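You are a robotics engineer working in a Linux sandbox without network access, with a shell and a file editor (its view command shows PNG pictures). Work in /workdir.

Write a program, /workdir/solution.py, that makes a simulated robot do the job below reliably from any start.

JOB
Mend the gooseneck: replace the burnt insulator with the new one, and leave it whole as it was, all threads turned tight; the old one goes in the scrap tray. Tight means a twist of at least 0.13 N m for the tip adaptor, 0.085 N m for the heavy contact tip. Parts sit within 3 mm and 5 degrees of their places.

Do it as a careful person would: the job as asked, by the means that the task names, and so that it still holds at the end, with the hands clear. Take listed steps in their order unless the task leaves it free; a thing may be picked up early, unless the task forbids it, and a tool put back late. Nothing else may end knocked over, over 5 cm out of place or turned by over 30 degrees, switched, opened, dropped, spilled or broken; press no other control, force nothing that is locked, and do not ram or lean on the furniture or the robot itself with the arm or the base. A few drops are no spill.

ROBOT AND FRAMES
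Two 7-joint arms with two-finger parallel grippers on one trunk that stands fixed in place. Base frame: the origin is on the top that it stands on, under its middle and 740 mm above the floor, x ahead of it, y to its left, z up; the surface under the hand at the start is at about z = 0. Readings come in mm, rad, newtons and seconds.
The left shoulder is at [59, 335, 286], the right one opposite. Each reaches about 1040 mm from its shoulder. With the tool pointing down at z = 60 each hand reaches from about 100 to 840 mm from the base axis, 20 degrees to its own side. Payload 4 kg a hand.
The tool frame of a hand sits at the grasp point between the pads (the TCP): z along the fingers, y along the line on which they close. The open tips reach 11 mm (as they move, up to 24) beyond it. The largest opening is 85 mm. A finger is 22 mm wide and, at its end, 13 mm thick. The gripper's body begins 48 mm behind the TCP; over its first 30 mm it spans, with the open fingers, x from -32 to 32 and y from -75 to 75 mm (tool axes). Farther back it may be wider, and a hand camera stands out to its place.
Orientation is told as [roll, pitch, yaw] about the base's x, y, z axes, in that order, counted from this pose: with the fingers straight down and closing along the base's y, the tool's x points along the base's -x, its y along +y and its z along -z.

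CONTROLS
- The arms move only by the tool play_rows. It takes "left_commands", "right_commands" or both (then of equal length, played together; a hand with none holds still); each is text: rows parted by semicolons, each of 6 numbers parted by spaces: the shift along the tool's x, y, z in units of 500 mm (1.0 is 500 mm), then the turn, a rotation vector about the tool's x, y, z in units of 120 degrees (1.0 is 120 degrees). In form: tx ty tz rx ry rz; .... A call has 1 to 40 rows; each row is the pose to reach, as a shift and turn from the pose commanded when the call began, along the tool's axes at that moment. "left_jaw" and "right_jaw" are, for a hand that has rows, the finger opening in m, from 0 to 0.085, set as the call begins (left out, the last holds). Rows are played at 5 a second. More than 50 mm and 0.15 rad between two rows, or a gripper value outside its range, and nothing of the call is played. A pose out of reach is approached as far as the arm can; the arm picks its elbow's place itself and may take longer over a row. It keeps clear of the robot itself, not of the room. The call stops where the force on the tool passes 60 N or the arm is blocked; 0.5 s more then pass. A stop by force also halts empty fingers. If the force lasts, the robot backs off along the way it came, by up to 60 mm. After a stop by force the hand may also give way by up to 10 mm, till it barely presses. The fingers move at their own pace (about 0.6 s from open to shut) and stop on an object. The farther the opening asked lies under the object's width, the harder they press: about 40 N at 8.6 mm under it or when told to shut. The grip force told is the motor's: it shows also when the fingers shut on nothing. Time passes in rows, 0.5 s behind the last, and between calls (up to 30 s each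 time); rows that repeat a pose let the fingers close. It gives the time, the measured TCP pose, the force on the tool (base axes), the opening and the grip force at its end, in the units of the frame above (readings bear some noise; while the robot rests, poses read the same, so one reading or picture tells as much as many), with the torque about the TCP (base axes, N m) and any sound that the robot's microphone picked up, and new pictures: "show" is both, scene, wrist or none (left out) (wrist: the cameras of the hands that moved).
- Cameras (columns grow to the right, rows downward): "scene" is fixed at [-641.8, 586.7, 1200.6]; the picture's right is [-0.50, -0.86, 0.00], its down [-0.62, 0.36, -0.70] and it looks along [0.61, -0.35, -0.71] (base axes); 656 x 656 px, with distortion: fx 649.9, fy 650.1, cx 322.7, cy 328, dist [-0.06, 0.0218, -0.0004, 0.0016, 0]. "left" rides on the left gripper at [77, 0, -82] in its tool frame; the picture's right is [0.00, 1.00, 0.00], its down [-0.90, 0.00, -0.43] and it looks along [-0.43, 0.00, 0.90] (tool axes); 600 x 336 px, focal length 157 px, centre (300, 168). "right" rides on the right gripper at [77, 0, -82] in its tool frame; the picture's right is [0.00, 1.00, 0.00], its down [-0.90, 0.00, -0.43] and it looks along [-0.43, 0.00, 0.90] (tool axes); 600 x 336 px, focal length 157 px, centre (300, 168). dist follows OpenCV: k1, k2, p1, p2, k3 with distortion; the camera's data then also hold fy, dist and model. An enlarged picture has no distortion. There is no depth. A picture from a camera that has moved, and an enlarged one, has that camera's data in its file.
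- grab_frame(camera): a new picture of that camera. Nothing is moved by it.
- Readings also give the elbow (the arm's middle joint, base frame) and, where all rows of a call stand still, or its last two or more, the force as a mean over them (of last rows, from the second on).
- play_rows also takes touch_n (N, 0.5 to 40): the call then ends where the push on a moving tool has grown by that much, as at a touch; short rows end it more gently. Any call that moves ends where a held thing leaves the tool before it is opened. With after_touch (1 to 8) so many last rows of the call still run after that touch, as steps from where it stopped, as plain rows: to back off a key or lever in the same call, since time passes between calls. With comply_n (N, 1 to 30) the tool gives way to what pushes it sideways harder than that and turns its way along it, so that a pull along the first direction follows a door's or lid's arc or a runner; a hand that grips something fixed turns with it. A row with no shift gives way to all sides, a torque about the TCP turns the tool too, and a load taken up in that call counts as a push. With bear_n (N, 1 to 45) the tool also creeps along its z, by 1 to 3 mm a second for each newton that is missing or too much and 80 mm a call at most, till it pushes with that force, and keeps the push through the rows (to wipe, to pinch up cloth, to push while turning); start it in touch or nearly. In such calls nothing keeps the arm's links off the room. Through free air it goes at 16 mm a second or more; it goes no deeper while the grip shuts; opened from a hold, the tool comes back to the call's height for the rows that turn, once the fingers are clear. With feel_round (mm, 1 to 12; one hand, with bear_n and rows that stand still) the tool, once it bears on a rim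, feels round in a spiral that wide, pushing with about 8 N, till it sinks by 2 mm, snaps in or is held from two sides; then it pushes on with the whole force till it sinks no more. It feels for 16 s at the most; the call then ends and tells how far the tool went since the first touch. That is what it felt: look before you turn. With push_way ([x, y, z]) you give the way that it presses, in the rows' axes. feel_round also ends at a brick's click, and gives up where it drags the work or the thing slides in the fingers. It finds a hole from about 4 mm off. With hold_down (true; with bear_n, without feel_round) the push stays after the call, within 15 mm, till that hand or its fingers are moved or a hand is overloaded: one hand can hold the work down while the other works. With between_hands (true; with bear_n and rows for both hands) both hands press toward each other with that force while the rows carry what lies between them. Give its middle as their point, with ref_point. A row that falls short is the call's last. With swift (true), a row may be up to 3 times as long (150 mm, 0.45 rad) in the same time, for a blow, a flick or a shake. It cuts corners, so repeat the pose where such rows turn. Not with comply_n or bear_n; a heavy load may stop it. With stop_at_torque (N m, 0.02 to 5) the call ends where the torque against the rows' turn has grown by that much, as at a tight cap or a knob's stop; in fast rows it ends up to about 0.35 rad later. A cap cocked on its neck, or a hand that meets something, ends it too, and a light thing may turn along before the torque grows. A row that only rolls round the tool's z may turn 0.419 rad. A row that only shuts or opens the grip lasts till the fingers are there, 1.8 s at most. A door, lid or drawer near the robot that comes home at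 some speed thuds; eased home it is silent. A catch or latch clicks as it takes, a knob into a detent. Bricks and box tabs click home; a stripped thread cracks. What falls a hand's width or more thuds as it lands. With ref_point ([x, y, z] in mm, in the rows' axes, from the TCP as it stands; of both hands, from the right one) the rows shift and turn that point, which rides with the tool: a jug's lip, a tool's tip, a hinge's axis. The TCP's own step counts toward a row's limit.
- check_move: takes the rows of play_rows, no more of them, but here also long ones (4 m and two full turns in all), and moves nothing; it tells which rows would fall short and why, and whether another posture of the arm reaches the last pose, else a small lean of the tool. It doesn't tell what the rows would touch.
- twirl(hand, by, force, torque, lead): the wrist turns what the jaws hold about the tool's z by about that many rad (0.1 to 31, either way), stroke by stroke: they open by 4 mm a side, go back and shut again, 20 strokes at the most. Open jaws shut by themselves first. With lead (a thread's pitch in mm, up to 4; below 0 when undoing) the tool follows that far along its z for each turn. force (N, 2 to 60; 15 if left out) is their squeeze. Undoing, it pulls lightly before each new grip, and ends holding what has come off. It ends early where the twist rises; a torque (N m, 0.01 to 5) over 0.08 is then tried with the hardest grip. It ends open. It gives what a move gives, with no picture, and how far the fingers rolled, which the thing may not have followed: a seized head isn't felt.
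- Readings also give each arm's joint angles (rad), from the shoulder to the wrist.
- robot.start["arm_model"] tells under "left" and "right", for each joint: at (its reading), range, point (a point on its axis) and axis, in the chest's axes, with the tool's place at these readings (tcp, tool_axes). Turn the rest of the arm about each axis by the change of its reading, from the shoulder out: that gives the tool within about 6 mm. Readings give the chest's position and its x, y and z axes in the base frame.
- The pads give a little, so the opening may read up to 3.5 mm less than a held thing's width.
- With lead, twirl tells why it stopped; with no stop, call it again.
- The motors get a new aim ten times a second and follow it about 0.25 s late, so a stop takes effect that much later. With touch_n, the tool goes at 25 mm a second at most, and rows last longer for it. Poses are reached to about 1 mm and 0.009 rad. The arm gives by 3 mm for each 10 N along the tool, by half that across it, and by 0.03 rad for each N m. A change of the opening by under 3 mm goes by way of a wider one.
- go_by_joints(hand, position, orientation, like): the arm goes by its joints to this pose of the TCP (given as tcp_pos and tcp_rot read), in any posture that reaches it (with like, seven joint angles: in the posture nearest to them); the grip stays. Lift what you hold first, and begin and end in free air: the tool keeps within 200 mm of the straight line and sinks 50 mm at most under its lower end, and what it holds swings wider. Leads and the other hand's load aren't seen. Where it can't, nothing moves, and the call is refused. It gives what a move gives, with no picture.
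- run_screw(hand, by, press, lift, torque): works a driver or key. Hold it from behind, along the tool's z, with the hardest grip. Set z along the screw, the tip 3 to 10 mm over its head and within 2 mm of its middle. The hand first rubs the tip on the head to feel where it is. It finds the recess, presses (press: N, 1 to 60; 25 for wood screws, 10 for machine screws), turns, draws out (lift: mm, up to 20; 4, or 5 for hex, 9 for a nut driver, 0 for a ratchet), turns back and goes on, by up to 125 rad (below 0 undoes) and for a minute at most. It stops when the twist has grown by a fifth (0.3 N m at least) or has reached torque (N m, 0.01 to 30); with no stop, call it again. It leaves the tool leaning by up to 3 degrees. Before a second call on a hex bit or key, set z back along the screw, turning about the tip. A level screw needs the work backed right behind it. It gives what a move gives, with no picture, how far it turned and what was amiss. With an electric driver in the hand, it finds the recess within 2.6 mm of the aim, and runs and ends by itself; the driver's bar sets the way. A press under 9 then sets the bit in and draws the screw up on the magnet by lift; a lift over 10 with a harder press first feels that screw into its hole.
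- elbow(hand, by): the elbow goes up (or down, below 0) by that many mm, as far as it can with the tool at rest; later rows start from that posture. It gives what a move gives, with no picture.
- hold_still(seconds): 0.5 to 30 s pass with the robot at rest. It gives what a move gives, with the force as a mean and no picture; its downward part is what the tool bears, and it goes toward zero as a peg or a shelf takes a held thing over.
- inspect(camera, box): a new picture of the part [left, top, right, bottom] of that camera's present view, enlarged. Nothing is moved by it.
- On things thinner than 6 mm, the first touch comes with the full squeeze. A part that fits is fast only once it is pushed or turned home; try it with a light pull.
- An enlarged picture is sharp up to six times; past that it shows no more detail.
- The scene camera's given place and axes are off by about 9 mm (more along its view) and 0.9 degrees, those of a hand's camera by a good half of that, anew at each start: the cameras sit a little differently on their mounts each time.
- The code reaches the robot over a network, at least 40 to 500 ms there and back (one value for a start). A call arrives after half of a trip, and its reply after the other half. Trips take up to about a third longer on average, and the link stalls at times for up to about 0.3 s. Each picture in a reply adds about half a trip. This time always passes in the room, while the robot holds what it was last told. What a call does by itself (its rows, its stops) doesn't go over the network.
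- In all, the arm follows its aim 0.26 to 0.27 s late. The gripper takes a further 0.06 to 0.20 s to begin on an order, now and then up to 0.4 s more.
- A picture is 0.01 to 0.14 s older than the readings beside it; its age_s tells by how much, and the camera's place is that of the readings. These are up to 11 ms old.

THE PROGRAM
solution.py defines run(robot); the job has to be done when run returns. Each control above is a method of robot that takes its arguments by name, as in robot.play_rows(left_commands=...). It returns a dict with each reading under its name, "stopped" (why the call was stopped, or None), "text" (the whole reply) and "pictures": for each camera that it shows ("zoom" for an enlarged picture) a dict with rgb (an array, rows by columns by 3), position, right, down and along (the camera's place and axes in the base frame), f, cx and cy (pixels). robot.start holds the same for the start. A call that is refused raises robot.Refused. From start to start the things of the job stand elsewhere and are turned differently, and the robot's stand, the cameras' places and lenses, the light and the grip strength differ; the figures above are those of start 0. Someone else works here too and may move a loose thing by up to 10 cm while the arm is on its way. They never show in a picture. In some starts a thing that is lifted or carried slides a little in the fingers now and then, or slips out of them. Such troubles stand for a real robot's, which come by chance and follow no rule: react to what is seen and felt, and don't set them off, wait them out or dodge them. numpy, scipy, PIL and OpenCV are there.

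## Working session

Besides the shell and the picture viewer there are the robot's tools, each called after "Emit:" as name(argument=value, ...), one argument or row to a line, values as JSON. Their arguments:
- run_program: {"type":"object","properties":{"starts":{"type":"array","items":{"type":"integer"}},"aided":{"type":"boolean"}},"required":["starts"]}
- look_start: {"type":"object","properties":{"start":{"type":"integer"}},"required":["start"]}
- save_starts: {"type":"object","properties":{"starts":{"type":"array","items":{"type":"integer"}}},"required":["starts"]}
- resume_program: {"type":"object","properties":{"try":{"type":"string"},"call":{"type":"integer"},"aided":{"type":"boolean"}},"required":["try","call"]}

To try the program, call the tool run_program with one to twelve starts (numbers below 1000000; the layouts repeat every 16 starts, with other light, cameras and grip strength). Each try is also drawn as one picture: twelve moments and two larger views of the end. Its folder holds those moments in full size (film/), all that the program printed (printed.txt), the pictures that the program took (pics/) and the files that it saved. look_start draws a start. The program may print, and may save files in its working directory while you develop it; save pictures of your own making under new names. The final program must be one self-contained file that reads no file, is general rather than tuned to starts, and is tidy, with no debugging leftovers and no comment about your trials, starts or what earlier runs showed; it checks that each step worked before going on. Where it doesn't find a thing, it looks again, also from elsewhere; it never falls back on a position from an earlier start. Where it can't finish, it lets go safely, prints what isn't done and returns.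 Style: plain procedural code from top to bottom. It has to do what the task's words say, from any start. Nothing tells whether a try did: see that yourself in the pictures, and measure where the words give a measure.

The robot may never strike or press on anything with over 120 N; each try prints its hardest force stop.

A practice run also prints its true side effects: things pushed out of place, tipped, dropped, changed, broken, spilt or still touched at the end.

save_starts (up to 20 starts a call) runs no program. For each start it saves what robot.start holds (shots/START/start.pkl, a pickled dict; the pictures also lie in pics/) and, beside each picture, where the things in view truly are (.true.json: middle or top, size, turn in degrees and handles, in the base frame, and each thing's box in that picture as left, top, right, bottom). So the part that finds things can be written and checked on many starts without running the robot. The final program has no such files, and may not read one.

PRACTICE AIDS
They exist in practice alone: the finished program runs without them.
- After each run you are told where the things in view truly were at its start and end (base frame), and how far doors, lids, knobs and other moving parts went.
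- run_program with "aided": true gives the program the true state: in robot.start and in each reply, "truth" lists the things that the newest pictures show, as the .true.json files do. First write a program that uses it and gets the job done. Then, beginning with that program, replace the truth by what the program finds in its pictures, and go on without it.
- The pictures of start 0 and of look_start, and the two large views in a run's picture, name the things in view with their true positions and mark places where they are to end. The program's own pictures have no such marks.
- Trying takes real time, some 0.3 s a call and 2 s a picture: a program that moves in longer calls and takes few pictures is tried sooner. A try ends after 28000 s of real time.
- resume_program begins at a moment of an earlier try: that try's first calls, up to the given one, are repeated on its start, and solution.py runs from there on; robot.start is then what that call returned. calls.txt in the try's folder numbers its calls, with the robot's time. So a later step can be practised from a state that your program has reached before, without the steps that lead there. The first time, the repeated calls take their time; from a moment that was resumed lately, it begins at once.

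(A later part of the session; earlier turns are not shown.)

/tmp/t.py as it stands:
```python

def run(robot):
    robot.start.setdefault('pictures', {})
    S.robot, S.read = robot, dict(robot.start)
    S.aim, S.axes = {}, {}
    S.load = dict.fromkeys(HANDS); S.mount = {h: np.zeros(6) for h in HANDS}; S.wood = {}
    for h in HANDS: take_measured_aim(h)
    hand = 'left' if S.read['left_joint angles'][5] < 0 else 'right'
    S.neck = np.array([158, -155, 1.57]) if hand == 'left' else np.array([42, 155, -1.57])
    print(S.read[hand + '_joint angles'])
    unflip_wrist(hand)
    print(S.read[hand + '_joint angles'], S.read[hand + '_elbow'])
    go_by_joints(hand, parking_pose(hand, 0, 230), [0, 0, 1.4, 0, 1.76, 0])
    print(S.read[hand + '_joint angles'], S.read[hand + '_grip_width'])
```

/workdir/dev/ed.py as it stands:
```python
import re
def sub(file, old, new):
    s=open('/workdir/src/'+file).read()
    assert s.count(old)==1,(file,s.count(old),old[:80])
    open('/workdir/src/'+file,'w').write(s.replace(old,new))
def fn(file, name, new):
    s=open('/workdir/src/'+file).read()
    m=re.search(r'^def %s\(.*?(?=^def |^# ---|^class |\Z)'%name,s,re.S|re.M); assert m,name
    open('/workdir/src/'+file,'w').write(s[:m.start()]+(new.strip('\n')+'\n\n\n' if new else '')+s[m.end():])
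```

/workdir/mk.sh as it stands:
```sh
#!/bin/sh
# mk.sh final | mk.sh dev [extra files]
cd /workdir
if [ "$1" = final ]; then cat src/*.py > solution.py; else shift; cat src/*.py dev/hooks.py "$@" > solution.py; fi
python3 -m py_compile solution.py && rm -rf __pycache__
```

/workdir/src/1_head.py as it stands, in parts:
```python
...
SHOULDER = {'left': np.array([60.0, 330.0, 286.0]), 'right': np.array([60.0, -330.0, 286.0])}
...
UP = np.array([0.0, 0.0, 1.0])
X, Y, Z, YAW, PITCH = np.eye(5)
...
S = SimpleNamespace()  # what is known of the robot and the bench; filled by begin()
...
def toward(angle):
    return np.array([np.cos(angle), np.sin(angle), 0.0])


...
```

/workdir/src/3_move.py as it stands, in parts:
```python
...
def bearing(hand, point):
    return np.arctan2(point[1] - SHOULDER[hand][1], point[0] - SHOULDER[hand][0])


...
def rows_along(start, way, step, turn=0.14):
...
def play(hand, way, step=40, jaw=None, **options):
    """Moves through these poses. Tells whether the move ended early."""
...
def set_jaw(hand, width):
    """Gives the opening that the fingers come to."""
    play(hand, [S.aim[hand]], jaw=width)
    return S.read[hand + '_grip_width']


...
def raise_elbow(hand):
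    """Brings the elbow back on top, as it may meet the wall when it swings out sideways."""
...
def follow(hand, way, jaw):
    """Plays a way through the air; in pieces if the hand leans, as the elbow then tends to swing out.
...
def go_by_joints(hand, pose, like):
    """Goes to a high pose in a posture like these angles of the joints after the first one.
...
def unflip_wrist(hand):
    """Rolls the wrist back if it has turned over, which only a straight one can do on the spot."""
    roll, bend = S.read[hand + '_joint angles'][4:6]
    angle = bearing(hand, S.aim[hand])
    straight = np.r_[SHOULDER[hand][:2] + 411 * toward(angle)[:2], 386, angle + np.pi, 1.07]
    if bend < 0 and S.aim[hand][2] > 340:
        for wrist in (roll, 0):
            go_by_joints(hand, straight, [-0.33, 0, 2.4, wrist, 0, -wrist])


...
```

Emit:
resume_program(
  try="043_start2",
  call=125,
  aided=true,
)

```text
start 2: the program ran to its end; ended at 215 s after 3 calls; force stops 0; side effects: none; picture: runs/044_start2/film.png
truly, at the start (base frame, mm): insulator middle [258.0, -177.0, 8.0], turned -85.0 degrees; push-on nozzle middle [158.0, -155.0, 165.0], turned 90.0 degrees
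truly, at the end (base frame, mm): insulator middle [258.0, -177.0, 8.0], turned -85.0 degrees; gas diffuser middle [158.0, -155.0, 162.0], turned 90.0 degrees; spatter guard middle [158.0, -155.0, 178.0], turned 90.0 degrees; tip adaptor middle [158.0, -155.0, 150.0], turned 90.0 degrees; heavy contact tip middle [158.0, -155.0, 182.0], turned 90.0 degrees; push-on nozzle middle [261.0, 6.0, 14.0], turned 100.0 degrees; burnt insulator middle [158.0, -155.0, 133.0], turned 90.0 degrees; scrap tray middle [47.0, 164.0, 13.0], turned 75.0 degrees; inlet guide middle [248.0, 125.0, 20.0], turned 88.0 degrees
[1.623, 0.487, 1.374, 1.457, 2.663, -1.58, -2.646]
[0.796, -0.333, 0.021, 2.403, 2.536, 0.005, -2.527] [-32.0, 429.7, 680.2]
[1.253, -0.19, -0.087, 1.599, -0.012, 1.733, 0.028] 0.0
```

```bash
cd /workdir; cat runs/044_start2/log.txt | cut -c1-250; tail -4 runs/044_start2/calls.txt
cat > /tmp/t2.py <<'E'
def unflip_wrist(hand):
    print(set_jaw(hand, 0))
    roll, bend = S.read[hand + '_joint angles'][4:6]
    angle = bearing(hand, S.aim[hand])
    straight = np.r_[SHOULDER[hand][:2] + 411 * toward(angle)[:2], 386, angle + np.pi, 1.07]
    go_by_joints(hand, straight, [-0.33, 0, 2.4, roll, 0, -roll])
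    print(S.read[hand + '_joint angles'])
    go_by_joints(hand, straight - 0.2 * PITCH, [-0.33, 0, 2.4, 0, 0.3, 0])
E
./mk.sh dev /tmp/t.py /tmp/t2.py
```

```text
 198.3 #1  . l [354.   42.3 386.5] [-0.    1.07  2.36] F [0.6, 0.1, -0.5] Mz -0.02 w 0.0 e-6 J0.8,-0.3,0.0,2.4,2.5,-0.0,-2.5 {'hand': 'left'} 
 206.3 #2  . l [353.9  42.5 386.4] [-0.    1.08  2.36] F [0.2, -0.7, 0.0] Mz 0.01 w 0.0 e-7 J0.8,-0.3,0.0,2.4,2.5,0.0,-2.5 {'hand': 'left'} 
 214.6 #3  . l [105.4 104.9 439.9] [-0.01  0.    1.77] F [-0.1, 0.6, -0.3] Mz 0.03 w 0.0 e5 J1.3,-0.2,-0.1,1.6,-0.0,1.7,0.0 {'hand': 'left'} 
125 192.9 s play_rows
126 198.3 s go_by_joints
127 206.3 s go_by_joints
128 214.6 s go_by_joints
```

Emit:
resume_program(
  try="043_start0",
  call=266,
  aided=true,
)

```text
start 0: the program ran to its end; ended at 467 s after 4 calls; force stops 0; side effects: none; picture: runs/045_start0/film.png
truly, at the start (base frame, mm): insulator middle [153.0, 58.0, 8.0], turned -95.0 degrees; push-on nozzle middle [42.0, 155.0, 165.0], turned -90.0 degrees; scrap top [82.0, -179.0, 4.0], turned -124.0 degrees; leaflet middle [272.0, 398.0, 133.0], turned -78.0 degrees
truly, at the end (base frame, mm): insulator middle [426.0, -117.0, 11.0], turned -80.0 degrees; gas diffuser middle [187.0, -66.0, 32.0], turned -55.0 degrees; spatter guard middle [334.0, -32.0, 10.0], turned 34.0 degrees; tip adaptor middle [187.0, -66.0, 20.0], turned -55.0 degrees; heavy contact tip middle [187.0, -66.0, 52.0], turned -54.0 degrees; push-on nozzle middle [-75.0, 156.0, 40.0], turned -137.0 degrees; burnt insulator middle [93.0, -190.0, 12.0], turned -83.0 degrees; scrap top [82.0, -179.0, 4.0], turned -124.0 degrees; inlet guide middle [-48.0, -125.0, 20.0], turned -92.0 degrees; scrap tray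 middle [82.0, -179.0, 13.0], turned -124.0 degrees
[1.899, 0.485, 1.384, 1.408, 2.669, -1.628, -2.653]
0.0
[1.059, -0.333, 0.009, 2.398, 2.581, -0.009, -2.573]
[1.189, -0.3, 0.094, 2.204, 0.15, 0.368, -0.148] [20.0, -448.1, 689.9]
[1.414, -0.188, -0.141, 1.597, -0.024, 1.735, 0.051] 0.0
```

```bash
cd /workdir; cat > /tmp/e.py <<'E'
exec(open('dev/ed.py').read())
M = '3_move.py'
sub(M, '''        for wrist in (roll, 0):
            go_by_joints(hand, straight, [-0.33, 0, 2.4, wrist, 0, -wrist])
''', '''        go_by_joints(hand, straight, [-0.33, 0, 2.4, roll, 0, -roll])
        go_by_joints(hand, straight - 0.2 * PITCH, [-0.33, 0, 2.4, 0, 0.3, 0])
''')
E
python3 /tmp/e.py; python3 - <<'E'
s=open('/workdir/src/3_move.py').read().rstrip('\n')+'\n\n'
open('/workdir/src/3_move.py','w').write(s)
E
sed -n '/^def raise_elbow/,$p' src/3_move.py
cat > /tmp/f.py <<'E'
FAULTS = {0: [('new insulator','low'), ('guard','low')], 2: [('new insulator','low'), ('nozzle','low')], 5: [('guard','low'), ('nozzle','low')], 6: [('head','low'), ('guard','low')], 7: [('new insulator','low'), ('head','low')], 9: [('guard','low'), ('nozzle','low')]}
E
./mk.sh dev dev/starts.py /tmp/f.py dev/drop.py
```

```text
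def raise_elbow(hand):
    """Brings the elbow back on top, as it may meet the wall when it swings out sideways."""
    position, axes = tool(hand)
    line = unit(position - 309 * axes[:, 2] - SHOULDER[hand])
    upper_arm = np.array(S.read[hand + '_elbow']) - SHOULDER[hand]
    out = upper_arm - (upper_arm @ line) * line
    missing = np.linalg.norm(out) * np.linalg.norm(line[:2]) - out[2]
    if abs(out @ unit(np.cross(line, UP))) > 70:
        call('elbow', hand=hand, by=float(missing))


def follow(hand, way, jaw):
    """Plays a way through the air; in pieces if the hand leans, as the elbow then tends to swing out.
    Tells whether it got to the end."""
    rows = rows_along(S.aim[hand], way, 40)
    leaning = max(abs(S.aim[hand][4]), abs(way[-1][4])) > 0.2
    for piece in np.array_split(rows, 1 + leaning * (len(rows) // 6)):
        raise_elbow(hand)
        if play(hand, piece, jaw=jaw):
            return False
    return True


def travel(hand, goals, above=0, jaw=None):
    raise_elbow(hand)
    things, width = obstacles(hand), max(jaw or 0, S.read[hand + '_grip_width'])
    for goal in goals[:30]:
        way = abs(goal[3] - S.aim[hand][3]) < 4.7 and route(hand, goal, goal + above * Z, width, things)
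        if way:
            S.resting[hand] = False
            if follow(hand, way, jaw):
                S.arrival[hand] = goal
                return goal
    return None


def retreat(hand):
    """Brings a low hand high up and to half its reach, from where it gets on most easily. It starts
    on the very line by which it came down, as that may be the only one clear of the robot itself."""
    if S.aim[hand][2] > 340:
        return False
    if apart(S.arrival[hand], S.aim[hand]) < 10:
        play(hand, [np.r_[S.arrival[hand][:2], S.aim[hand][2:]]])
    angle = bearing(hand, S.aim[hand])
    poses = [np.r_[SHOULDER[hand][:2] + 420 * toward(angle + turn)[:2], 360, yaw + turn, 0]
             for turn in (0.3 * OUTWARD[hand], 0) for yaw in (angle + np.pi, S.aim[hand][3])]
    return travel(hand, poses) is not None


def go(hand, goals, above=0, jaw=None):
    """Brings the hand, clear of all things, that far above the first of the goals that it can get
    to. Gives that goal, or None."""
    if not goals:
        return None
    if not S.resting[other(hand)]:
        rest(other(hand))
    joints = S.read[hand + '_joint angles']
    if not S.load[hand] and (abs(joints[2]) > 1.7 or joints[5] < 0):  # this narrows the wrist's range
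        rest(hand)
    goal = travel(hand, goals, above, jaw)
    return travel(hand, goals, above, jaw) if goal is None and retreat(hand) else goal


def overhead(hand, point, height=290, roll=np.pi):
    """Poses high over the point, or as near to it as the arm gets, by preference at that roll."""
    point = point[:2] + max(S.wall + 110 - point[:2] @ S.forward[:2], 0) * S.forward[:2]
    angle = bearing(hand, point)
    radius = np.clip(apart(point, SHOULDER[hand]), 260, 650)
    spot = SHOULDER[hand][:2] + radius * toward(angle)[:2]
    return [np.r_[spot, height, angle + turn, 0] for turn in sorted(ROLLS, key=lambda turn: abs(turn - roll))]


def parking_pose(hand, turn, radius):
    angle = bearing(hand, S.neck) + OUTWARD[hand] * turn
    return np.r_[SHOULDER[hand][:2] + radius * toward(angle)[:2], 440, angle + np.pi, 0]


def go_by_joints(hand, pose, like):
    """Goes to a high pose in a posture like these angles of the joints after the first one.
    Where that is refused, the hand stays as it is."""
    try:
        call('go_by_joints', hand=hand, position=pose[:3].tolist(),
             orientation=[0, pose[4], (pose[3] + np.pi) % TURN - np.pi],
             like=[OUTWARD[hand] * (np.pi - pose[3]), *like])
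    except S.robot.Refused as refusal:
        print('The %s arm stays where it is: %s' % (hand, refusal))
    take_measured_aim(hand)


def unflip_wrist(hand):
    """Rolls the wrist back if it has turned over, which only a straight one can do on the spot."""
    roll, bend = S.read[hand + '_joint angles'][4:6]
    angle = bearing(hand, S.aim[hand])
    straight = np.r_[SHOULDER[hand][:2] + 411 * toward(angle)[:2], 386, angle + np.pi, 1.07]
    if bend < 0 and S.aim[hand][2] > 340:
        go_by_joints(hand, straight, [-0.33, 0, 2.4, roll, 0, -roll])
        go_by_joints(hand, straight - 0.2 * PITCH, [-0.33, 0, 2.4, 0, 0.3, 0])


def rest(hand):
    """Draws the arm back out of the other one's way. The helper, whose base may be close to the
    gooseneck, goes on to lean away from it."""
    retreat(hand)
    unflip_wrist(hand)
    poses = [parking_pose(hand, 1.5, 230), parking_pose(hand, 2.7, 420)]
    if hand == S.worker or room(hand, poses, 85, obstacles(hand)) < 30:
        poses = [parking_pose(hand, 0, 230)]
    for pose in poses:
        go_by_joints(hand, pose, [0, 0, 1.4, 0, 1.76, 0])
    S.resting[hand] = True
```

Emit:
run_program(
  starts=[0,2,5,6,7,9],
  aided=true,
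)

```text
start 0: the program ran to its end; ended at 686 s after 406 calls; force stops 0; side effects: none; picture: runs/046_start0/film.png
truly, at the start (base frame, mm): insulator middle [153.0, 58.0, 8.0], turned -95.0 degrees; push-on nozzle middle [42.0, 155.0, 165.0], turned -90.0 degrees; scrap top [82.0, -179.0, 4.0], turned -124.0 degrees; leaflet middle [272.0, 398.0, 133.0], turned -78.0 degrees
truly, at the end (base frame, mm): heavy contact tip middle [42.0, 155.0, 182.0], turned -86.0 degrees; push-on nozzle middle [42.0, 155.0, 165.0], turned -124.0 degrees; burnt insulator middle [89.0, -191.0, 12.0], turned -83.0 degrees; scrap top [82.0, -179.0, 4.0], turned -124.0 degrees; inlet guide middle [-48.0, -125.0, 20.0], turned -92.0 degrees; scrap tray middle [82.0, -179.0, 13.0], turned -124.0 degrees
Setback: the guard slipped out of the fingers
Setback: the new insulator slipped out of the fingers
The gooseneck is mended.

start 2: the program ran to its end; ended at 768 s after 420 calls; force stops 0; side effects: none; picture: runs/046_start2/film.png
truly, at the start (base frame, mm): insulator middle [258.0, -177.0, 8.0], turned -85.0 degrees; push-on nozzle middle [158.0, -155.0, 165.0], turned 90.0 degrees
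truly, at the end (base frame, mm): insulator middle [158.0, -155.0, 133.0], turned 78.0 degrees; gas diffuser middle [158.0, -155.0, 162.0], turned 87.0 degrees; spatter guard middle [158.0, -156.0, 178.0], turned 93.0 degrees; heavy contact tip middle [158.0, -155.0, 182.0], turned 64.0 degrees; push-on nozzle middle [158.0, -155.0, 165.0], turned 138.0 degrees; burnt insulator middle [48.0, 168.0, 12.0], turned 55.0 degrees; scrap top [47.0, 164.0, 4.0], turned 75.0 degrees; scrap tray middle [47.0, 164.0, 13.0], turned 75.0 degrees; inlet guide middle [248.0, 125.0, 20.0], turned 88.0 degrees
Setback: the nozzle slipped out of the fingers
Setback: the new insulator slipped out of the fingers
The gooseneck is mended.

start 5: the program ran to its end; ended at 761 s after 925 calls; force stops 0; side effects: tr guard on the floor; picture: runs/046_start5/film.png
truly, at the start (base frame, mm): insulator middle [306.0, -204.0, 8.0], turned -3.0 degrees; heavy contact tip middle [203.0, -285.0, 182.0], turned -45.0 degrees; push-on nozzle middle [203.0, -285.0, 165.0], turned -45.0 degrees; scrap top [518.0, -395.0, 4.0], turned -16.0 degrees; leaflet middle [371.0, 20.0, 133.0], turned -40.0 degrees; inlet guide middle [337.0, -547.0, 20.0], turned -47.0 degrees; scrap tray middle [518.0, -395.0, 13.0], turned -16.0 degrees; grooved drive roll middle [493.0, -221.0, 10.0], turned -51.0 degrees
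truly, at the end (base frame, mm): insulator middle [306.0, -204.0, 8.0], turned -3.0 degrees; gas diffuser middle [203.0, -285.0, 162.0], turned -45.0 degrees; spatter guard middle [32.0, -95.0, -733.0], turned -112.0 degrees; tip adaptor middle [203.0, -285.0, 150.0], turned -45.0 degrees; heavy contact tip middle [203.0, -285.0, 182.0], turned -45.0 degrees; push-on nozzle middle [205.0, -129.0, 40.0], turned 139.0 degrees; burnt insulator middle [203.0, -285.0, 133.0], turned -45.0 degrees; scrap top [518.0, -395.0, 4.0], turned -16.0 degrees; leaflet middle [371.0, 20.0, 133.0], turned -40.0 degrees
Setback: the left arm was held up
Setback: the guard slipped out of the fingers
Setback: the guard is not to be seen
Setback: the guard is not to be seen
Setback: the guard is not to be seen
Setback: the guard is not to be seen
Setback: the guard is not to be seen
Setback: the guard is not to be seen
Not done: take off the spatter guard; loosen the tip adaptor; unscrew the adaptor with diffuser and tip; put the burnt insulator in the scrap tray; put on the new insulator; set in the adaptor with diffuser and tip; turn the threads tight; put on the spatter guard; push on the nozzle.

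start 6: the program ran to its end; ended at 972 s after 530 calls; force stops 0; side effects: none; picture: runs/046_start6/film.png
truly, at the start (base frame, mm): insulator middle [28.0, -184.0, 8.0], turned -139.0 degrees; push-on nozzle middle [108.0, -205.0, 165.0], turned 90.0 degrees; scrap top [86.0, 143.0, 4.0], turned 86.0 degrees
truly, at the end (base frame, mm): spatter guard middle [108.0, -204.0, 178.0], turned -119.0 degrees; heavy contact tip middle [108.0, -205.0, 182.0], turned -120.0 degrees; push-on nozzle middle [108.0, -205.0, 165.0], turned 91.0 degrees; burnt insulator middle [81.0, 147.0, 12.0], turned 50.0 degrees; scrap top [86.0, 143.0, 4.0], turned 86.0 degrees; inlet guide middle [198.0, 75.0, 20.0], turned 88.0 degrees; scrap tray middle [86.0, 143.0, 13.0], turned 86.0 degrees
Setback: the guard slipped out of the fingers
Setback: the head slipped out of the fingers
Setback: the burnt insulator is no longer in the fingers
Setback: the left arm was held up
Setback: the burnt insulator slipped out of the fingers
The gooseneck is mended.

start 7: the program ran to its end; ended at 622 s after 521 calls; force stops 0; side effects: none; picture: runs/046_start7/film.png
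truly, at the start (base frame, mm): insulator middle [226.0, -198.0, 8.0], turned 55.0 degrees; heavy contact tip middle [203.0, -285.0, 182.0], turned -45.0 degrees; push-on nozzle middle [203.0, -285.0, 165.0], turned -45.0 degrees; scrap top [420.0, -362.0, 4.0], turned -15.0 degrees; leaflet middle [306.0, 50.0, 133.0], turned -39.0 degrees; grooved drive roll middle [493.0, -221.0, 10.0], turned -51.0 degrees; inlet guide middle [337.0, -547.0, 20.0], turned -47.0 degrees; scrap tray middle [420.0, -362.0, 13.0], turned -15.0 degrees
truly, at the end (base frame, mm): insulator middle [203.0, -284.0, 133.0], turned -161.0 degrees; gas diffuser middle [203.0, -285.0, 162.0], turned 110.0 degrees; spatter guard middle [203.0, -285.0, 178.0], turned -48.0 degrees; tip adaptor middle [203.0, -285.0, 150.0], turned 110.0 degrees; heavy contact tip middle [203.0, -285.0, 182.0], turned 86.0 degrees; push-on nozzle middle [203.0, -285.0, 165.0], turned -50.0 degrees; burnt insulator middle [420.0, -363.0, 12.0], turned -10.0 degrees; scrap top [420.0, -362.0, 4.0], turned -15.0 degrees; leaflet middle [306.0, 50.0, 133.0], turned -39.0 degrees
Setback: the head slipped out of the fingers
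Setback: the new insulator slipped out of the fingers
The gooseneck is mended.

start 9: the program ran to its end; ended at 744 s after 431 calls; force stops 0; side effects: none; picture: runs/046_start9/film.png
truly, at the start (base frame, mm): insulator middle [64.0, -121.0, 8.0], turned -170.0 degrees; push-on nozzle middle [158.0, -155.0, 165.0], turned 90.0 degrees; scrap top [96.0, 177.0, 4.0], turned 56.0 degrees; inlet guide middle [248.0, 125.0, 20.0], turned 88.0 degrees
truly, at the end (base frame, mm): spatter guard middle [157.0, -155.0, 178.0], turned -89.0 degrees; heavy contact tip middle [158.0, -155.0, 182.0], turned 63.0 degrees; push-on nozzle middle [158.0, -155.0, 165.0], turned -125.0 degrees; burnt insulator middle [92.0, 180.0, 12.0], turned 50.0 degrees; scrap top [96.0, 177.0, 4.0], turned 56.0 degrees; scrap tray middle [96.0, 177.0, 13.0], turned 56.0 degrees; inlet guide middle [248.0, 125.0, 20.0], turned 88.0 degrees
Setback: the nozzle slipped out of the fingers
Setback: the guard slipped out of the fingers
The gooseneck is mended.
```

```bash
cd /workdir; for s in 5 6; do echo == $s; grep -v "refine" runs/046_start$s/log.txt | awk '{l[NR]=$0} /held up/{if(!h)h=NR} END{for(i=h-26;i<h+10;i++) print l[i]}' | sed -E 's/ +/ /g' | cut -c1-330; done; echo; grep -l "leant on" runs/0[34]*/log.txt; grep -c "leant on" runs/04[0-6]*/log.txt | grep -v ":0"
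```

```text
== 5
 58.1 #49 > take_off nozzle
 58.1 #49 > grab nozzle left
 63.6 #51 . l [ 202.7 -284.5 245.1] [ 0. 0. -2.73] F [0.0, 0.3, -0.1] Mz -0.01 w 43.1 e29 J1.4,0.9,0.3,0.8,-0.2,1.6,-1.6 {'left_jaw': 0.043} 
 63.6 #51 = go left [8] 72 43 -> [ 202.51 -284.25 173. 3.56 0. ]
 64.8 #54 . l [ 202.8 -284.5 245.1] [ 0. 0. -2.73] F [-0.5, -0.5, 0.7] Mz -0.01 w 43.1 e29 J1.4,0.9,0.3,0.8,-0.2,1.6,-1.6 
 65.9 #55 . l [ 202.8 -284.5 245.1] [ 0. 0. -2.73] F [-0.6, -0.3, -0.2] Mz 0.01 w 43.1 e29 J1.4,0.9,0.3,0.8,-0.2,1.6,-1.6 
 70.1 #56 . l [ 201.8 -284. 173. ] [ 0. 0. -2.73] F [-0.4, -0.8, 0.6] Mz 0.01 w 43.1 e37 J1.5,0.9,0.3,0.9,-0.3,1.4,-1.6 {'touch_n': 3} 
 70.1 #56 = lower left [ 202.51 -284.25 173. 3.56 0. ] 0 4 -> 0.0
 71.9 #57 . l [ 202.4 -284.4 173.7] [ 0. 0. -2.73] F [0.9, -1.4, 0.8] Mz -0.01 w 27.3 e37 J1.5,0.9,0.3,0.9,-0.3,1.4,-1.6 {'left_jaw': 0.0} ['heard: pop']
 75.2 #58 . l [ 201.4 -284.3 293.3] [ 0. 0. -2.73] F [-0.8, 0.5, -0.9] Mz 0.0 w 27.3 e22 J1.4,0.9,0.3,0.6,-0.3,1.7,-1.7 
 75.2 #58 INJECT low nozzle
 75.2 #59 . check left hand would fall short: row 16, 17, 18, 19, 20 (row 16: joint 6 at its end (1 is at the shoulder); short by 5.0 mm and 0.122 rad; another posture of the arm reaches the last pose)
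 75.2 #60 . check left hand would fall short: row 16, 17, 18, 19, 20 (row 16: joint 6 at its end (1 is at the shoulder); short by 8.0 mm and 0.227 rad; another posture of the arm reaches the last pose)
 75.2 #61 . check left hand would fall short: row 2, 3, 20, 21, 22, 23, 24, 25 (row 2: joint 6 at its end (1 is at the shoulder); short by 15.0 mm and 0.035 rad; another posture of the arm reaches the last pose)
 75.2 #62 . check left hand would fall short: row 17, 18 (row 17: joint 6 at its end (1 is at the shoulder); short by 35.0 mm and 0.209 rad; another posture of the arm reaches the last pose)
 75.2 #63 . check left hand would fall short: row 16, 17, 18 (row 16: joint 6 at its end (1 is at the shoulder); short by 5.0 mm and 0.087 rad; another posture of the arm reaches the last pose)
 75.2 #64 . check left hand would fall short: row 7, 8, 9, 10, 11, 12, 13, 14, 15, 16, 21, 22, 23 (row 7: the arm would meet the other arm; short by 11.0 mm and 0.122 rad; another posture of the arm reaches the last po
 75.2 #65 . check left hand would fall short: row 2, 21, 22, 23, 24 (row 2: joint 6 at its end (1 is at the shoulder); short by 14.0 mm and 0.017 rad; another posture of the arm reaches the last pose)
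 75.2 #66 . check left hand would fall short: row 5, 6, 7, 8, 9, 10, 11, 12, 13, 14, 15, 16, 17, 18, 19, 20, 21, 22, 23, 24 (row 5: the arm would meet the other arm; short by 14.0 mm and 0.07 rad; another posture of th
 75.2 #67 . check left hand would fall short: row 2, 3, 6, 7, 8, 9, 10, 11, 12, 13, 14, 15, 16, 17, 18, 19, 20, 21, 22, 23, 24, 25, 26 (row 2: joint 6 at its end (1 is at the shoulder); short by 17.0 mm and 0.0 rad; an
 75.2 #68 . check left hand would fall short: row 17, 18, 19, 20, 21, 22, 23, 24, 25, 26, 27, 28 (row 17: the arm would meet the robot's body; short by 32.0 mm and 0.122 rad; another posture of the arm reaches the last
 75.2 #69 . check left hand would fall short: row 17, 18, 19, 20, 21, 22, 23, 24, 25, 26, 27, 28, 29 (row 17: the arm would meet the robot's body; short by 33.0 mm and 0.122 rad; another posture of the arm reaches the 
 79.8 #71 . l [ 193.4 -246.4 287.5] [0. 0.18 2.9 ] F [-0.5, 0.5, -1.4] Mz 0.02 w 27.3 e24 J1.6,0.7,0.3,1.0,-0.0,1.4,-1.1 
 81.7 #72 . l [ 185.1 -199.6 281.8] [0. 0.39 2.11] F [0.6, -0.1, -1.7] Mz -0.02 w 27.3 e3 J1.5,0.3,0.1,1.6,0.1,0.8,-0.5 
 83.8 #73 . l [ 175.2 -153.3 275.6] [0. 0.61 1.33] F [0.2, -0.7, -1.3] Mz -0.01 w 27.3 e-62 J0.5,0.3,-0.7,1.9,-0.4,0.5,0.9 
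 86.8 #74 . l [ 163. -110. 275.] [-0.03 0.81 0.53] F [-0.5, 1.0, -0.5] Mz -0.01 w 27.3 e-159 J0.2,0.7,-1.0,1.7,-0.3,1.0,1.7 ['the left upper arm leant on something, up to 56 N', 'stopped in row 6 (left hand): the arm was blocked (upper arm on something outside); the commanded pose is now the measured one']
 86.8 #74 SETBACK the left arm was held up
 86.8 #74 > back_off
 87.8 #75 . l [ 163.1 -110.7 290. ] [0. 0.81 0.54] F [0.1, -0.6, -0.8] Mz 0.03 w 27.3 e-151 J0.2,0.6,-1.0,1.7,-0.3,1.0,1.7 
 87.8 #75 > set_down left left
 90.1 #76 . l [ 162.9 -110.6 290. ] [0. 0.81 0.54] F [-0.3, -0.1, -1.8] Mz -0.01 w 27.3 e-58 J0.5,0.5,-0.4,1.7,-0.7,1.2,2.0 {'hand': 'left', 'by': 42.38962253884998} 
 91.9 #78 . l [ 187.2 -121.5 178. ] [-0.01 0.34 0.51] F [0.1, -0.5, -0.3] Mz 0.0 w 27.3 e-42 J0.9,0.5,-0.2,1.7,-0.3,0.9,1.7 
 93.6 #79 . l [ 205.3 -130.7 93.6] [0. 0. 0.48] F [-0.2, 0.2, -1.2] Mz 0.0 w 27.3 e-12 J1.2,0.7,-0.1,1.7,0.0,0.8,1.4 
 93.6 #79 = go left [6] 45 -> [ 205.05 -129.97 48.7 0.48 0. ]
 94.6 #80 . l [ 205.3 -129.7 93. ] [0. 0. 0.49] F [-0.2, 0.5, -1.1] Mz -0.01 w 27.3 e-12 J1.2,0.7,-0.1,1.7,0.0,0.8,1.4 
 99.4 #81 . l [ 205. -128.7 49. ] [0. 0. 0.49] F [0.6, -0.4, 1.7] Mz -0.01 w 27.3 e-12 J1.2,0.7,-0.1,1.7,0.1,0.7,1.3 {'touch_n': 3} ['TOUCH']
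== 6
 520.6 #293 = go left [0] 45 -> None
 524.8 #295 . l [ 270.1 -282. 115.9] [-0. 0. -2.63] F [0.1, -0.1, -0.7] Mz 0.03 w 12.9 e-23 J1.2,1.0,-0.1,0.9,0.1,1.3,-1.8 
 524.8 #295 = go left [6] 45 -> [ 271.09 -279.38 70. 3.66 -0. ]
 526.0 #296 . l [ 270. -279.7 116.1] [-0. 0. -2.63] F [-0.5, 0.1, -0.9] Mz 0.01 w 12.9 e-25 J1.2,1.0,-0.1,0.9,0.1,1.3,-1.8 
 530.9 #297 . l [ 270.3 -277.8 70.1] [-0. 0. -2.63] F [-0.1, -0.9, 1.0] Mz -0.03 w 12.9 e-23 J1.2,1.0,-0.1,1.0,0.1,1.2,-1.8 {'touch_n': 3} ['TOUCH']
 530.9 #297 = lower left [ 271.09 -279.38 70. 3.66 -0. ] 16 2.5 -> 0.1
 530.9 #297 > release left [ 270. -280. 0. -1.64 0. ]
 532.5 #298 . l [ 270.3 -277.8 70. ] [-0. 0. -2.63] F [0.0, -0.7, 0.5] Mz -0.01 w 34.1 e-23 J1.2,1.0,-0.1,1.0,0.1,1.2,-1.8 {'left_jaw': 0.0334} 
 534.4 #299 . l [ 270.5 -277.2 125.3] [-0. -0. -2.63] F [0.2, 1.0, 1.0] Mz -0.02 w 34.1 e-21 J1.2,1.0,-0.1,0.9,0.1,1.3,-1.8 
 534.4 #300 > scrap_burnt_insulator
 534.4 #300 > grab burnt insulator left
 538.4 #302 . l [ 104.5 -202.1 208.7] [ 0. -0. -2.52] F [-0.5, 0.2, -0.1] Mz 0.0 w 36.1 e-21 J1.4,0.6,-0.1,1.3,0.1,1.2,-2.2 {'left_jaw': 0.036} 
 538.4 #302 = go left [3] 55 36.0 -> [ 107.31 -205.17 151.5 3.77 0. ]
 540.3 #305 . l [ 104.6 -202.2 208.5] [ 0. -0. -2.52] F [0.0, -0.9, -1.1] Mz -0.01 w 36.1 e-21 J1.4,0.6,-0.1,1.3,0.1,1.2,-2.2 
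 541.5 #306 . l [ 107.7 -205.9 208.7] [ 0. -0. -2.52] F [-0.4, -0.3, -0.5] Mz -0.01 w 36.1 e-21 J1.4,0.6,-0.1,1.3,0.1,1.2,-2.1 
 545.2 #307 . l [ 108.4 -208.6 152.1] [ 0. -0. -2.52] F [0.6, 0.3, -0.4] Mz -0.03 w 36.1 e-20 J1.4,0.7,-0.1,1.4,0.1,1.1,-2.1 {'touch_n': 3} 
 545.2 #307 = lower left [ 107.31 -205.17 151.5 3.77 0. ] 0 4 -> 0.0
 546.7 #308 . l [ 107. -206.7 152.6] [-0. -0. -2.52] F [-1.6, 3.5, 1.6] Mz 0.03 w 21.0 e-19 J1.4,0.7,-0.1,1.4,0.1,1.1,-2.1 {'left_jaw': 0.0} 
 548.7 #309 . l [ 107.6 -208.5 189. ] [ 0. -0. -2.52] F [0.4, 0.2, -1.0] Mz 0.0 w 0.0 e-18 J1.4,0.6,-0.1,1.3,0.1,1.2,-2.1 
 548.7 #309 SETBACK the burnt insulator is no longer in the fingers
 548.7 #309 > back_off
 550.2 #310 . l [ 107.7 -208.4 188.6] [ 0. -0. -2.52] F [0.1, 0.6, -0.8] Mz -0.03 w 45.4 e-20 J1.4,0.6,-0.1,1.3,0.1,1.2,-2.1 {'left_jaw': np.float64(0.046)} 
 552.0 #311 . l [ 107.9 -207.8 259.6] [ 0. -0. -2.52] F [0.5, 0.6, -0.3] Mz -0.01 w 45.4 e-18 J1.4,0.6,-0.1,1.2,0.1,1.3,-2.1 
 552.0 #311 > scrap_burnt_insulator
 552.0 #311 > search burnt insulator
 554.9 #313 . l [ 107.5 -208.1 265.3] [ 0. -0. -2.99] F [0.7, 0.9, 0.3] Mz -0.01 w 85.2 e-34 J1.4,0.6,-0.2,1.2,0.1,1.4,-1.7 {'left_jaw': 0.085} ['stopped in row 7 (left hand): the arm was blocked (arm near the other arm); the commanded pose is now the measured one']
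 554.9 #313 SETBACK the left arm was held up
 554.9 #313 > back_off
 556.0 #314 . l [ 107.7 -208.1 265.4] [ 0. -0. -2.99] F [0.1, 0.3, -0.4] Mz 0.0 w 85.2 e-34 J1.4,0.6,-0.2,1.2,0.1,1.4,-1.7 {'left_jaw': np.float64(0.085)} 
 557.0 #315 . l [ 107.7 -208.1 265.4] [ 0. -0. -2.99] F [0.2, -0.3, 0.2] Mz 0.03 w 85.2 e-34 J1.4,0.6,-0.2,1.2,0.1,1.4,-1.7 
 557.0 #315 > scrap_burnt_insulator
 557.0 #315 > search burnt insulator
 561.2 #317 . l [ 107.6 -208.5 290.1] [ 0. -0. 1.67] F [-0.8, -0.3, -0.1] Mz 0.02 w 85.2 e-78 J1.2,0.6,-0.6,1.1,0.3,1.5,-0.2 {'left_jaw': 0.085} 
 561.2 #317 = go left [17] -> [ 107.6 -208.5 290. 1.67 0. ]
 561.2 #326 > grab burnt insulator left
 573.0 #327 . l [ 107.5 -208.4 290.2] [ 0. -0. 1.67] F [-0.7, 0.3, 0.0] Mz 0.02 w 85.2 e-48 J1.3,0.6,-0.4,1.1,0.2,1.5,-0.1 {'hand': 'left', 'by': 14.793332934031525} 

runs/032_start3/log.txt
runs/032_start5/log.txt
runs/043_start5/log.txt
runs/046_start5/log.txt
runs/043_start5/log.txt:1
runs/046_start5/log.txt:1
```

```bash
cd /workdir; cat > /tmp/e.py <<'E'
exec(open('dev/ed.py').read())
M = '3_move.py'
sub(M, '''def raise_elbow(hand):
    """Brings the elbow back on top, as it may meet the wall when it swings out sideways."""''', '''def raise_elbow(hand, limit):
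    """Brings the elbow back on top if it has swung out sideways that far, as it may meet the wall."""''')
sub(M, 'np.cross(line, UP))) > 70:', 'np.cross(line, UP))) > limit:')
fn(M, 'follow', '''def follow(hand, way, jaw):
    """Plays a way through the air; in pieces if the hand leans, as the elbow then tends to swing out.
    Tells whether it got to the end."""
    if max(abs(S.aim[hand][4]), abs(way[-1][4])) < 0.2:
        return not play(hand, way, jaw=jaw)
    rows = rows_along(S.aim[hand], way[:-1], 40)
    for first in range(0, len(rows), 3):
        if play(hand, rows[first:first + 3], jaw=jaw):
            return False
        raise_elbow(hand, 45)
    return not play(hand, way[-2:])
''')
sub(M, '''    raise_elbow(hand)
    things, width''', '''    raise_elbow(hand, 70)
    things, width''')
E
python3 /tmp/e.py; awk 'length>110' src/*.py
cat > /tmp/f.py <<'E'
FAULTS = {4: [('guard','low'), ('nozzle','low')], 5: [('guard','low'), ('nozzle','low')], 11: [('nozzle','low'), ('new insulator','low')], 13: [('head','low'), ('guard','low')], 14: [('new insulator','low'), ('nozzle','low')], 3: [('nozzle','low'), ('head','low')]}
E
./mk.sh dev dev/starts.py /tmp/f.py dev/drop.py
```

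```text
(no output)
```

Emit:
run_program(
  starts=[4,5,11,13,14,3],
  aided=true,
)

```text
start 4: the program ran to its end; ended at 833 s after 688 calls; force stops 0; side effects: none; picture: runs/047_start4/film.png
truly, at the start (base frame, mm): insulator middle [203.0, -194.0, 8.0], turned 160.0 degrees; heavy contact tip middle [203.0, -285.0, 182.0], turned -45.0 degrees; push-on nozzle middle [203.0, -285.0, 165.0], turned -45.0 degrees; scrap top [442.0, -482.0, 4.0], turned -56.0 degrees; leaflet middle [319.0, -28.0, 133.0], turned -41.0 degrees; inlet guide middle [337.0, -547.0, 20.0], turned -47.0 degrees; grooved drive roll middle [493.0, -221.0, 10.0], turned -51.0 degrees; scrap tray middle [442.0, -482.0, 13.0], turned -56.0 degrees
truly, at the end (base frame, mm): spatter guard middle [203.0, -285.0, 178.0], turned -64.0 degrees; heavy contact tip middle [203.0, -285.0, 182.0], turned -111.0 degrees; push-on nozzle middle [203.0, -285.0, 165.0], turned -39.0 degrees; burnt insulator middle [454.0, -493.0, 12.0], turned -151.0 degrees; scrap top [442.0, -482.0, 4.0], turned -56.0 degrees; leaflet middle [319.0, -28.0, 133.0], turned -41.0 degrees
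Setback: the nozzle slipped out of the fingers
Setback: the guard slipped out of the fingers
The gooseneck is mended.

start 5: the program ran to its end; ended at 631 s after 618 calls; force stops 0; side effects: none; picture: runs/047_start5/film.png
truly, at the start (base frame, mm): insulator middle [306.0, -204.0, 8.0], turned -3.0 degrees; heavy contact tip middle [203.0, -285.0, 182.0], turned -45.0 degrees; push-on nozzle middle [203.0, -285.0, 165.0], turned -45.0 degrees; scrap top [518.0, -395.0, 4.0], turned -16.0 degrees; leaflet middle [371.0, 20.0, 133.0], turned -40.0 degrees; inlet guide middle [337.0, -547.0, 20.0], turned -47.0 degrees; scrap tray middle [518.0, -395.0, 13.0], turned -16.0 degrees; grooved drive roll middle [493.0, -221.0, 10.0], turned -51.0 degrees
truly, at the end (base frame, mm): spatter guard middle [203.0, -285.0, 178.0], turned -84.0 degrees; heavy contact tip middle [203.0, -285.0, 182.0], turned -114.0 degrees; push-on nozzle middle [203.0, -285.0, 165.0], turned -60.0 degrees; burnt insulator middle [524.0, -404.0, 12.0], turned 16.0 degrees; scrap top [518.0, -395.0, 4.0], turned -16.0 degrees; leaflet middle [371.0, 20.0, 133.0], turned -40.0 degrees
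Setback: the nozzle slipped out of the fingers
Setback: the guard slipped out of the fingers
The gooseneck is mended.

start 11: the program ran to its end; ended at 432 s after 257 calls; force stops 0; side effects: none; picture: runs/047_start11/film.png
truly, at the start (base frame, mm): insulator middle [137.0, -255.0, 8.0], turned -146.0 degrees; heavy contact tip middle [203.0, -285.0, 182.0], turned -45.0 degrees; push-on nozzle middle [203.0, -285.0, 165.0], turned -45.0 degrees; scrap top [435.0, -405.0, 4.0], turned -6.0 degrees; leaflet middle [309.0, 54.0, 133.0], turned -30.0 degrees; inlet guide middle [337.0, -547.0, 20.0], turned -47.0 degrees; grooved drive roll middle [493.0, -221.0, 10.0], turned -51.0 degrees
truly, at the end (base frame, mm): insulator middle [137.0, -255.0, 8.0], turned -146.0 degrees; gas diffuser middle [203.0, -285.0, 162.0], turned -45.0 degrees; spatter guard middle [202.0, -285.0, 178.0], turned -45.0 degrees; tip adaptor middle [203.0, -285.0, 150.0], turned -45.0 degrees; heavy contact tip middle [203.0, -285.0, 182.0], turned -45.0 degrees; push-on nozzle middle [253.0, -173.0, 14.0], turned 20.0 degrees; burnt insulator middle [203.0, -285.0, 133.0], turned -45.0 degrees; scrap top [435.0, -405.0, 4.0], turned -6.0 degrees; leaflet middle [305.0, 37.0, 133.0], turned -28.0 degrees
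Setback: the nozzle slipped out of the fingers
Setback: the left arm was held up
Setback: the left arm was held up
Setback: the left arm was held up
Setback: the left arm was held up
Setback: the left arm was held up
Setback: the left arm was held up
Setback: the left arm was held up
Setback: the left arm was held up
Setback: the left arm was held up
Setback: the left arm was held up
Setback: the left arm was held up
Setback: the left arm was held up
Setback: the left arm was held up
Not done: take off the nozzle; take off the spatter guard; loosen the tip adaptor; unscrew the adaptor with diffuser and tip; put the burnt insulator in the scrap tray; put on the new insulator; set in the adaptor with diffuser and tip; turn the threads tight; put on the spatter guard; push on the nozzle.

start 13: the program ran to its end; ended at 1008 s after 821 calls; force stops 0; side effects: none; picture: runs/047_start13/film.png
truly, at the start (base frame, mm): insulator middle [241.0, -220.0, 8.0], turned 135.0 degrees; heavy contact tip middle [203.0, -285.0, 182.0], turned -45.0 degrees; push-on nozzle middle [203.0, -285.0, 165.0], turned -45.0 degrees; scrap top [424.0, -359.0, 4.0], turned -40.0 degrees; leaflet middle [251.0, 27.0, 133.0], turned -42.0 degrees; inlet guide middle [337.0, -547.0, 20.0], turned -47.0 degrees; grooved drive roll middle [493.0, -221.0, 10.0], turned -51.0 degrees; scrap tray middle [424.0, -359.0, 13.0], turned -40.0 degrees
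truly, at the end (base frame, mm): insulator middle [203.0, -285.0, 133.0], turned 30.0 degrees; spatter guard middle [203.0, -285.0, 178.0], turned 7.0 degrees; heavy contact tip middle [203.0, -285.0, 182.0], turned -178.0 degrees; push-on nozzle middle [203.0, -285.0, 165.0], turned -168.0 degrees; burnt insulator middle [430.0, -357.0, 12.0], turned -52.0 degrees; scrap top [424.0, -359.0, 4.0], turned -40.0 degrees; leaflet middle [251.0, 27.0, 133.0], turned -42.0 degrees
Setback: the guard slipped out of the fingers
Setback: the head slipped out of the fingers
The gooseneck is mended.

start 14: the program ran to its end; ended at 752 s after 433 calls; force stops 0; side effects: none; picture: runs/047_start14/film.png
truly, at the start (base frame, mm): insulator middle [313.0, -461.0, 8.0], turned -149.0 degrees; heavy contact tip middle [203.0, -285.0, 182.0], turned -45.0 degrees; push-on nozzle middle [203.0, -285.0, 165.0], turned -45.0 degrees; scrap top [433.0, -331.0, 4.0], turned -64.0 degrees; leaflet middle [361.0, 58.0, 133.0], turned -33.0 degrees; grooved drive roll middle [493.0, -221.0, 10.0], turned -51.0 degrees; inlet guide middle [337.0, -547.0, 20.0], turned -47.0 degrees
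truly, at the end (base frame, mm): insulator middle [203.0, -285.0, 133.0], turned -98.0 degrees; gas diffuser middle [203.0, -285.0, 162.0], turned -151.0 degrees; spatter guard middle [203.0, -285.0, 178.0], turned -44.0 degrees; heavy contact tip middle [203.0, -285.0, 182.0], turned -178.0 degrees; push-on nozzle middle [203.0, -285.0, 165.0], turned 109.0 degrees; burnt insulator middle [441.0, -330.0, 12.0], turned -28.0 degrees; scrap top [433.0, -331.0, 4.0], turned -64.0 degrees; leaflet middle [361.0, 58.0, 133.0], turned -33.0 degrees
Setback: the nozzle slipped out of the fingers
Setback: the new insulator slipped out of the fingers
The gooseneck is mended.

start 3: the program ran to its end; ended at 782 s after 386 calls; force stops 0; side effects: none; picture: runs/047_start3/film.png
truly, at the start (base frame, mm): insulator middle [286.0, 198.0, 8.0], turned 152.0 degrees; heavy contact tip middle [210.0, 292.0, 182.0], turned -135.0 degrees; push-on nozzle middle [210.0, 292.0, 165.0], turned -135.0 degrees; scrap top [173.0, 74.0, 4.0], turned -122.0 degrees; grooved drive roll middle [274.0, 2.0, 10.0], turned -141.0 degrees; leaflet middle [565.0, 223.0, 133.0], turned -150.0 degrees
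truly, at the end (base frame, mm): insulator middle [210.0, 292.0, 133.0], turned 80.0 degrees; spatter guard middle [209.0, 292.0, 178.0], turned -143.0 degrees; heavy contact tip middle [210.0, 292.0, 182.0], turned 37.0 degrees; push-on nozzle middle [210.0, 292.0, 165.0], turned -114.0 degrees; burnt insulator middle [175.0, 68.0, 12.0], turned -117.0 degrees; scrap top [173.0, 74.0, 4.0], turned -122.0 degrees
Setback: the nozzle slipped out of the fingers
Setback: the head slipped out of the fingers
The gooseneck is mended.
```

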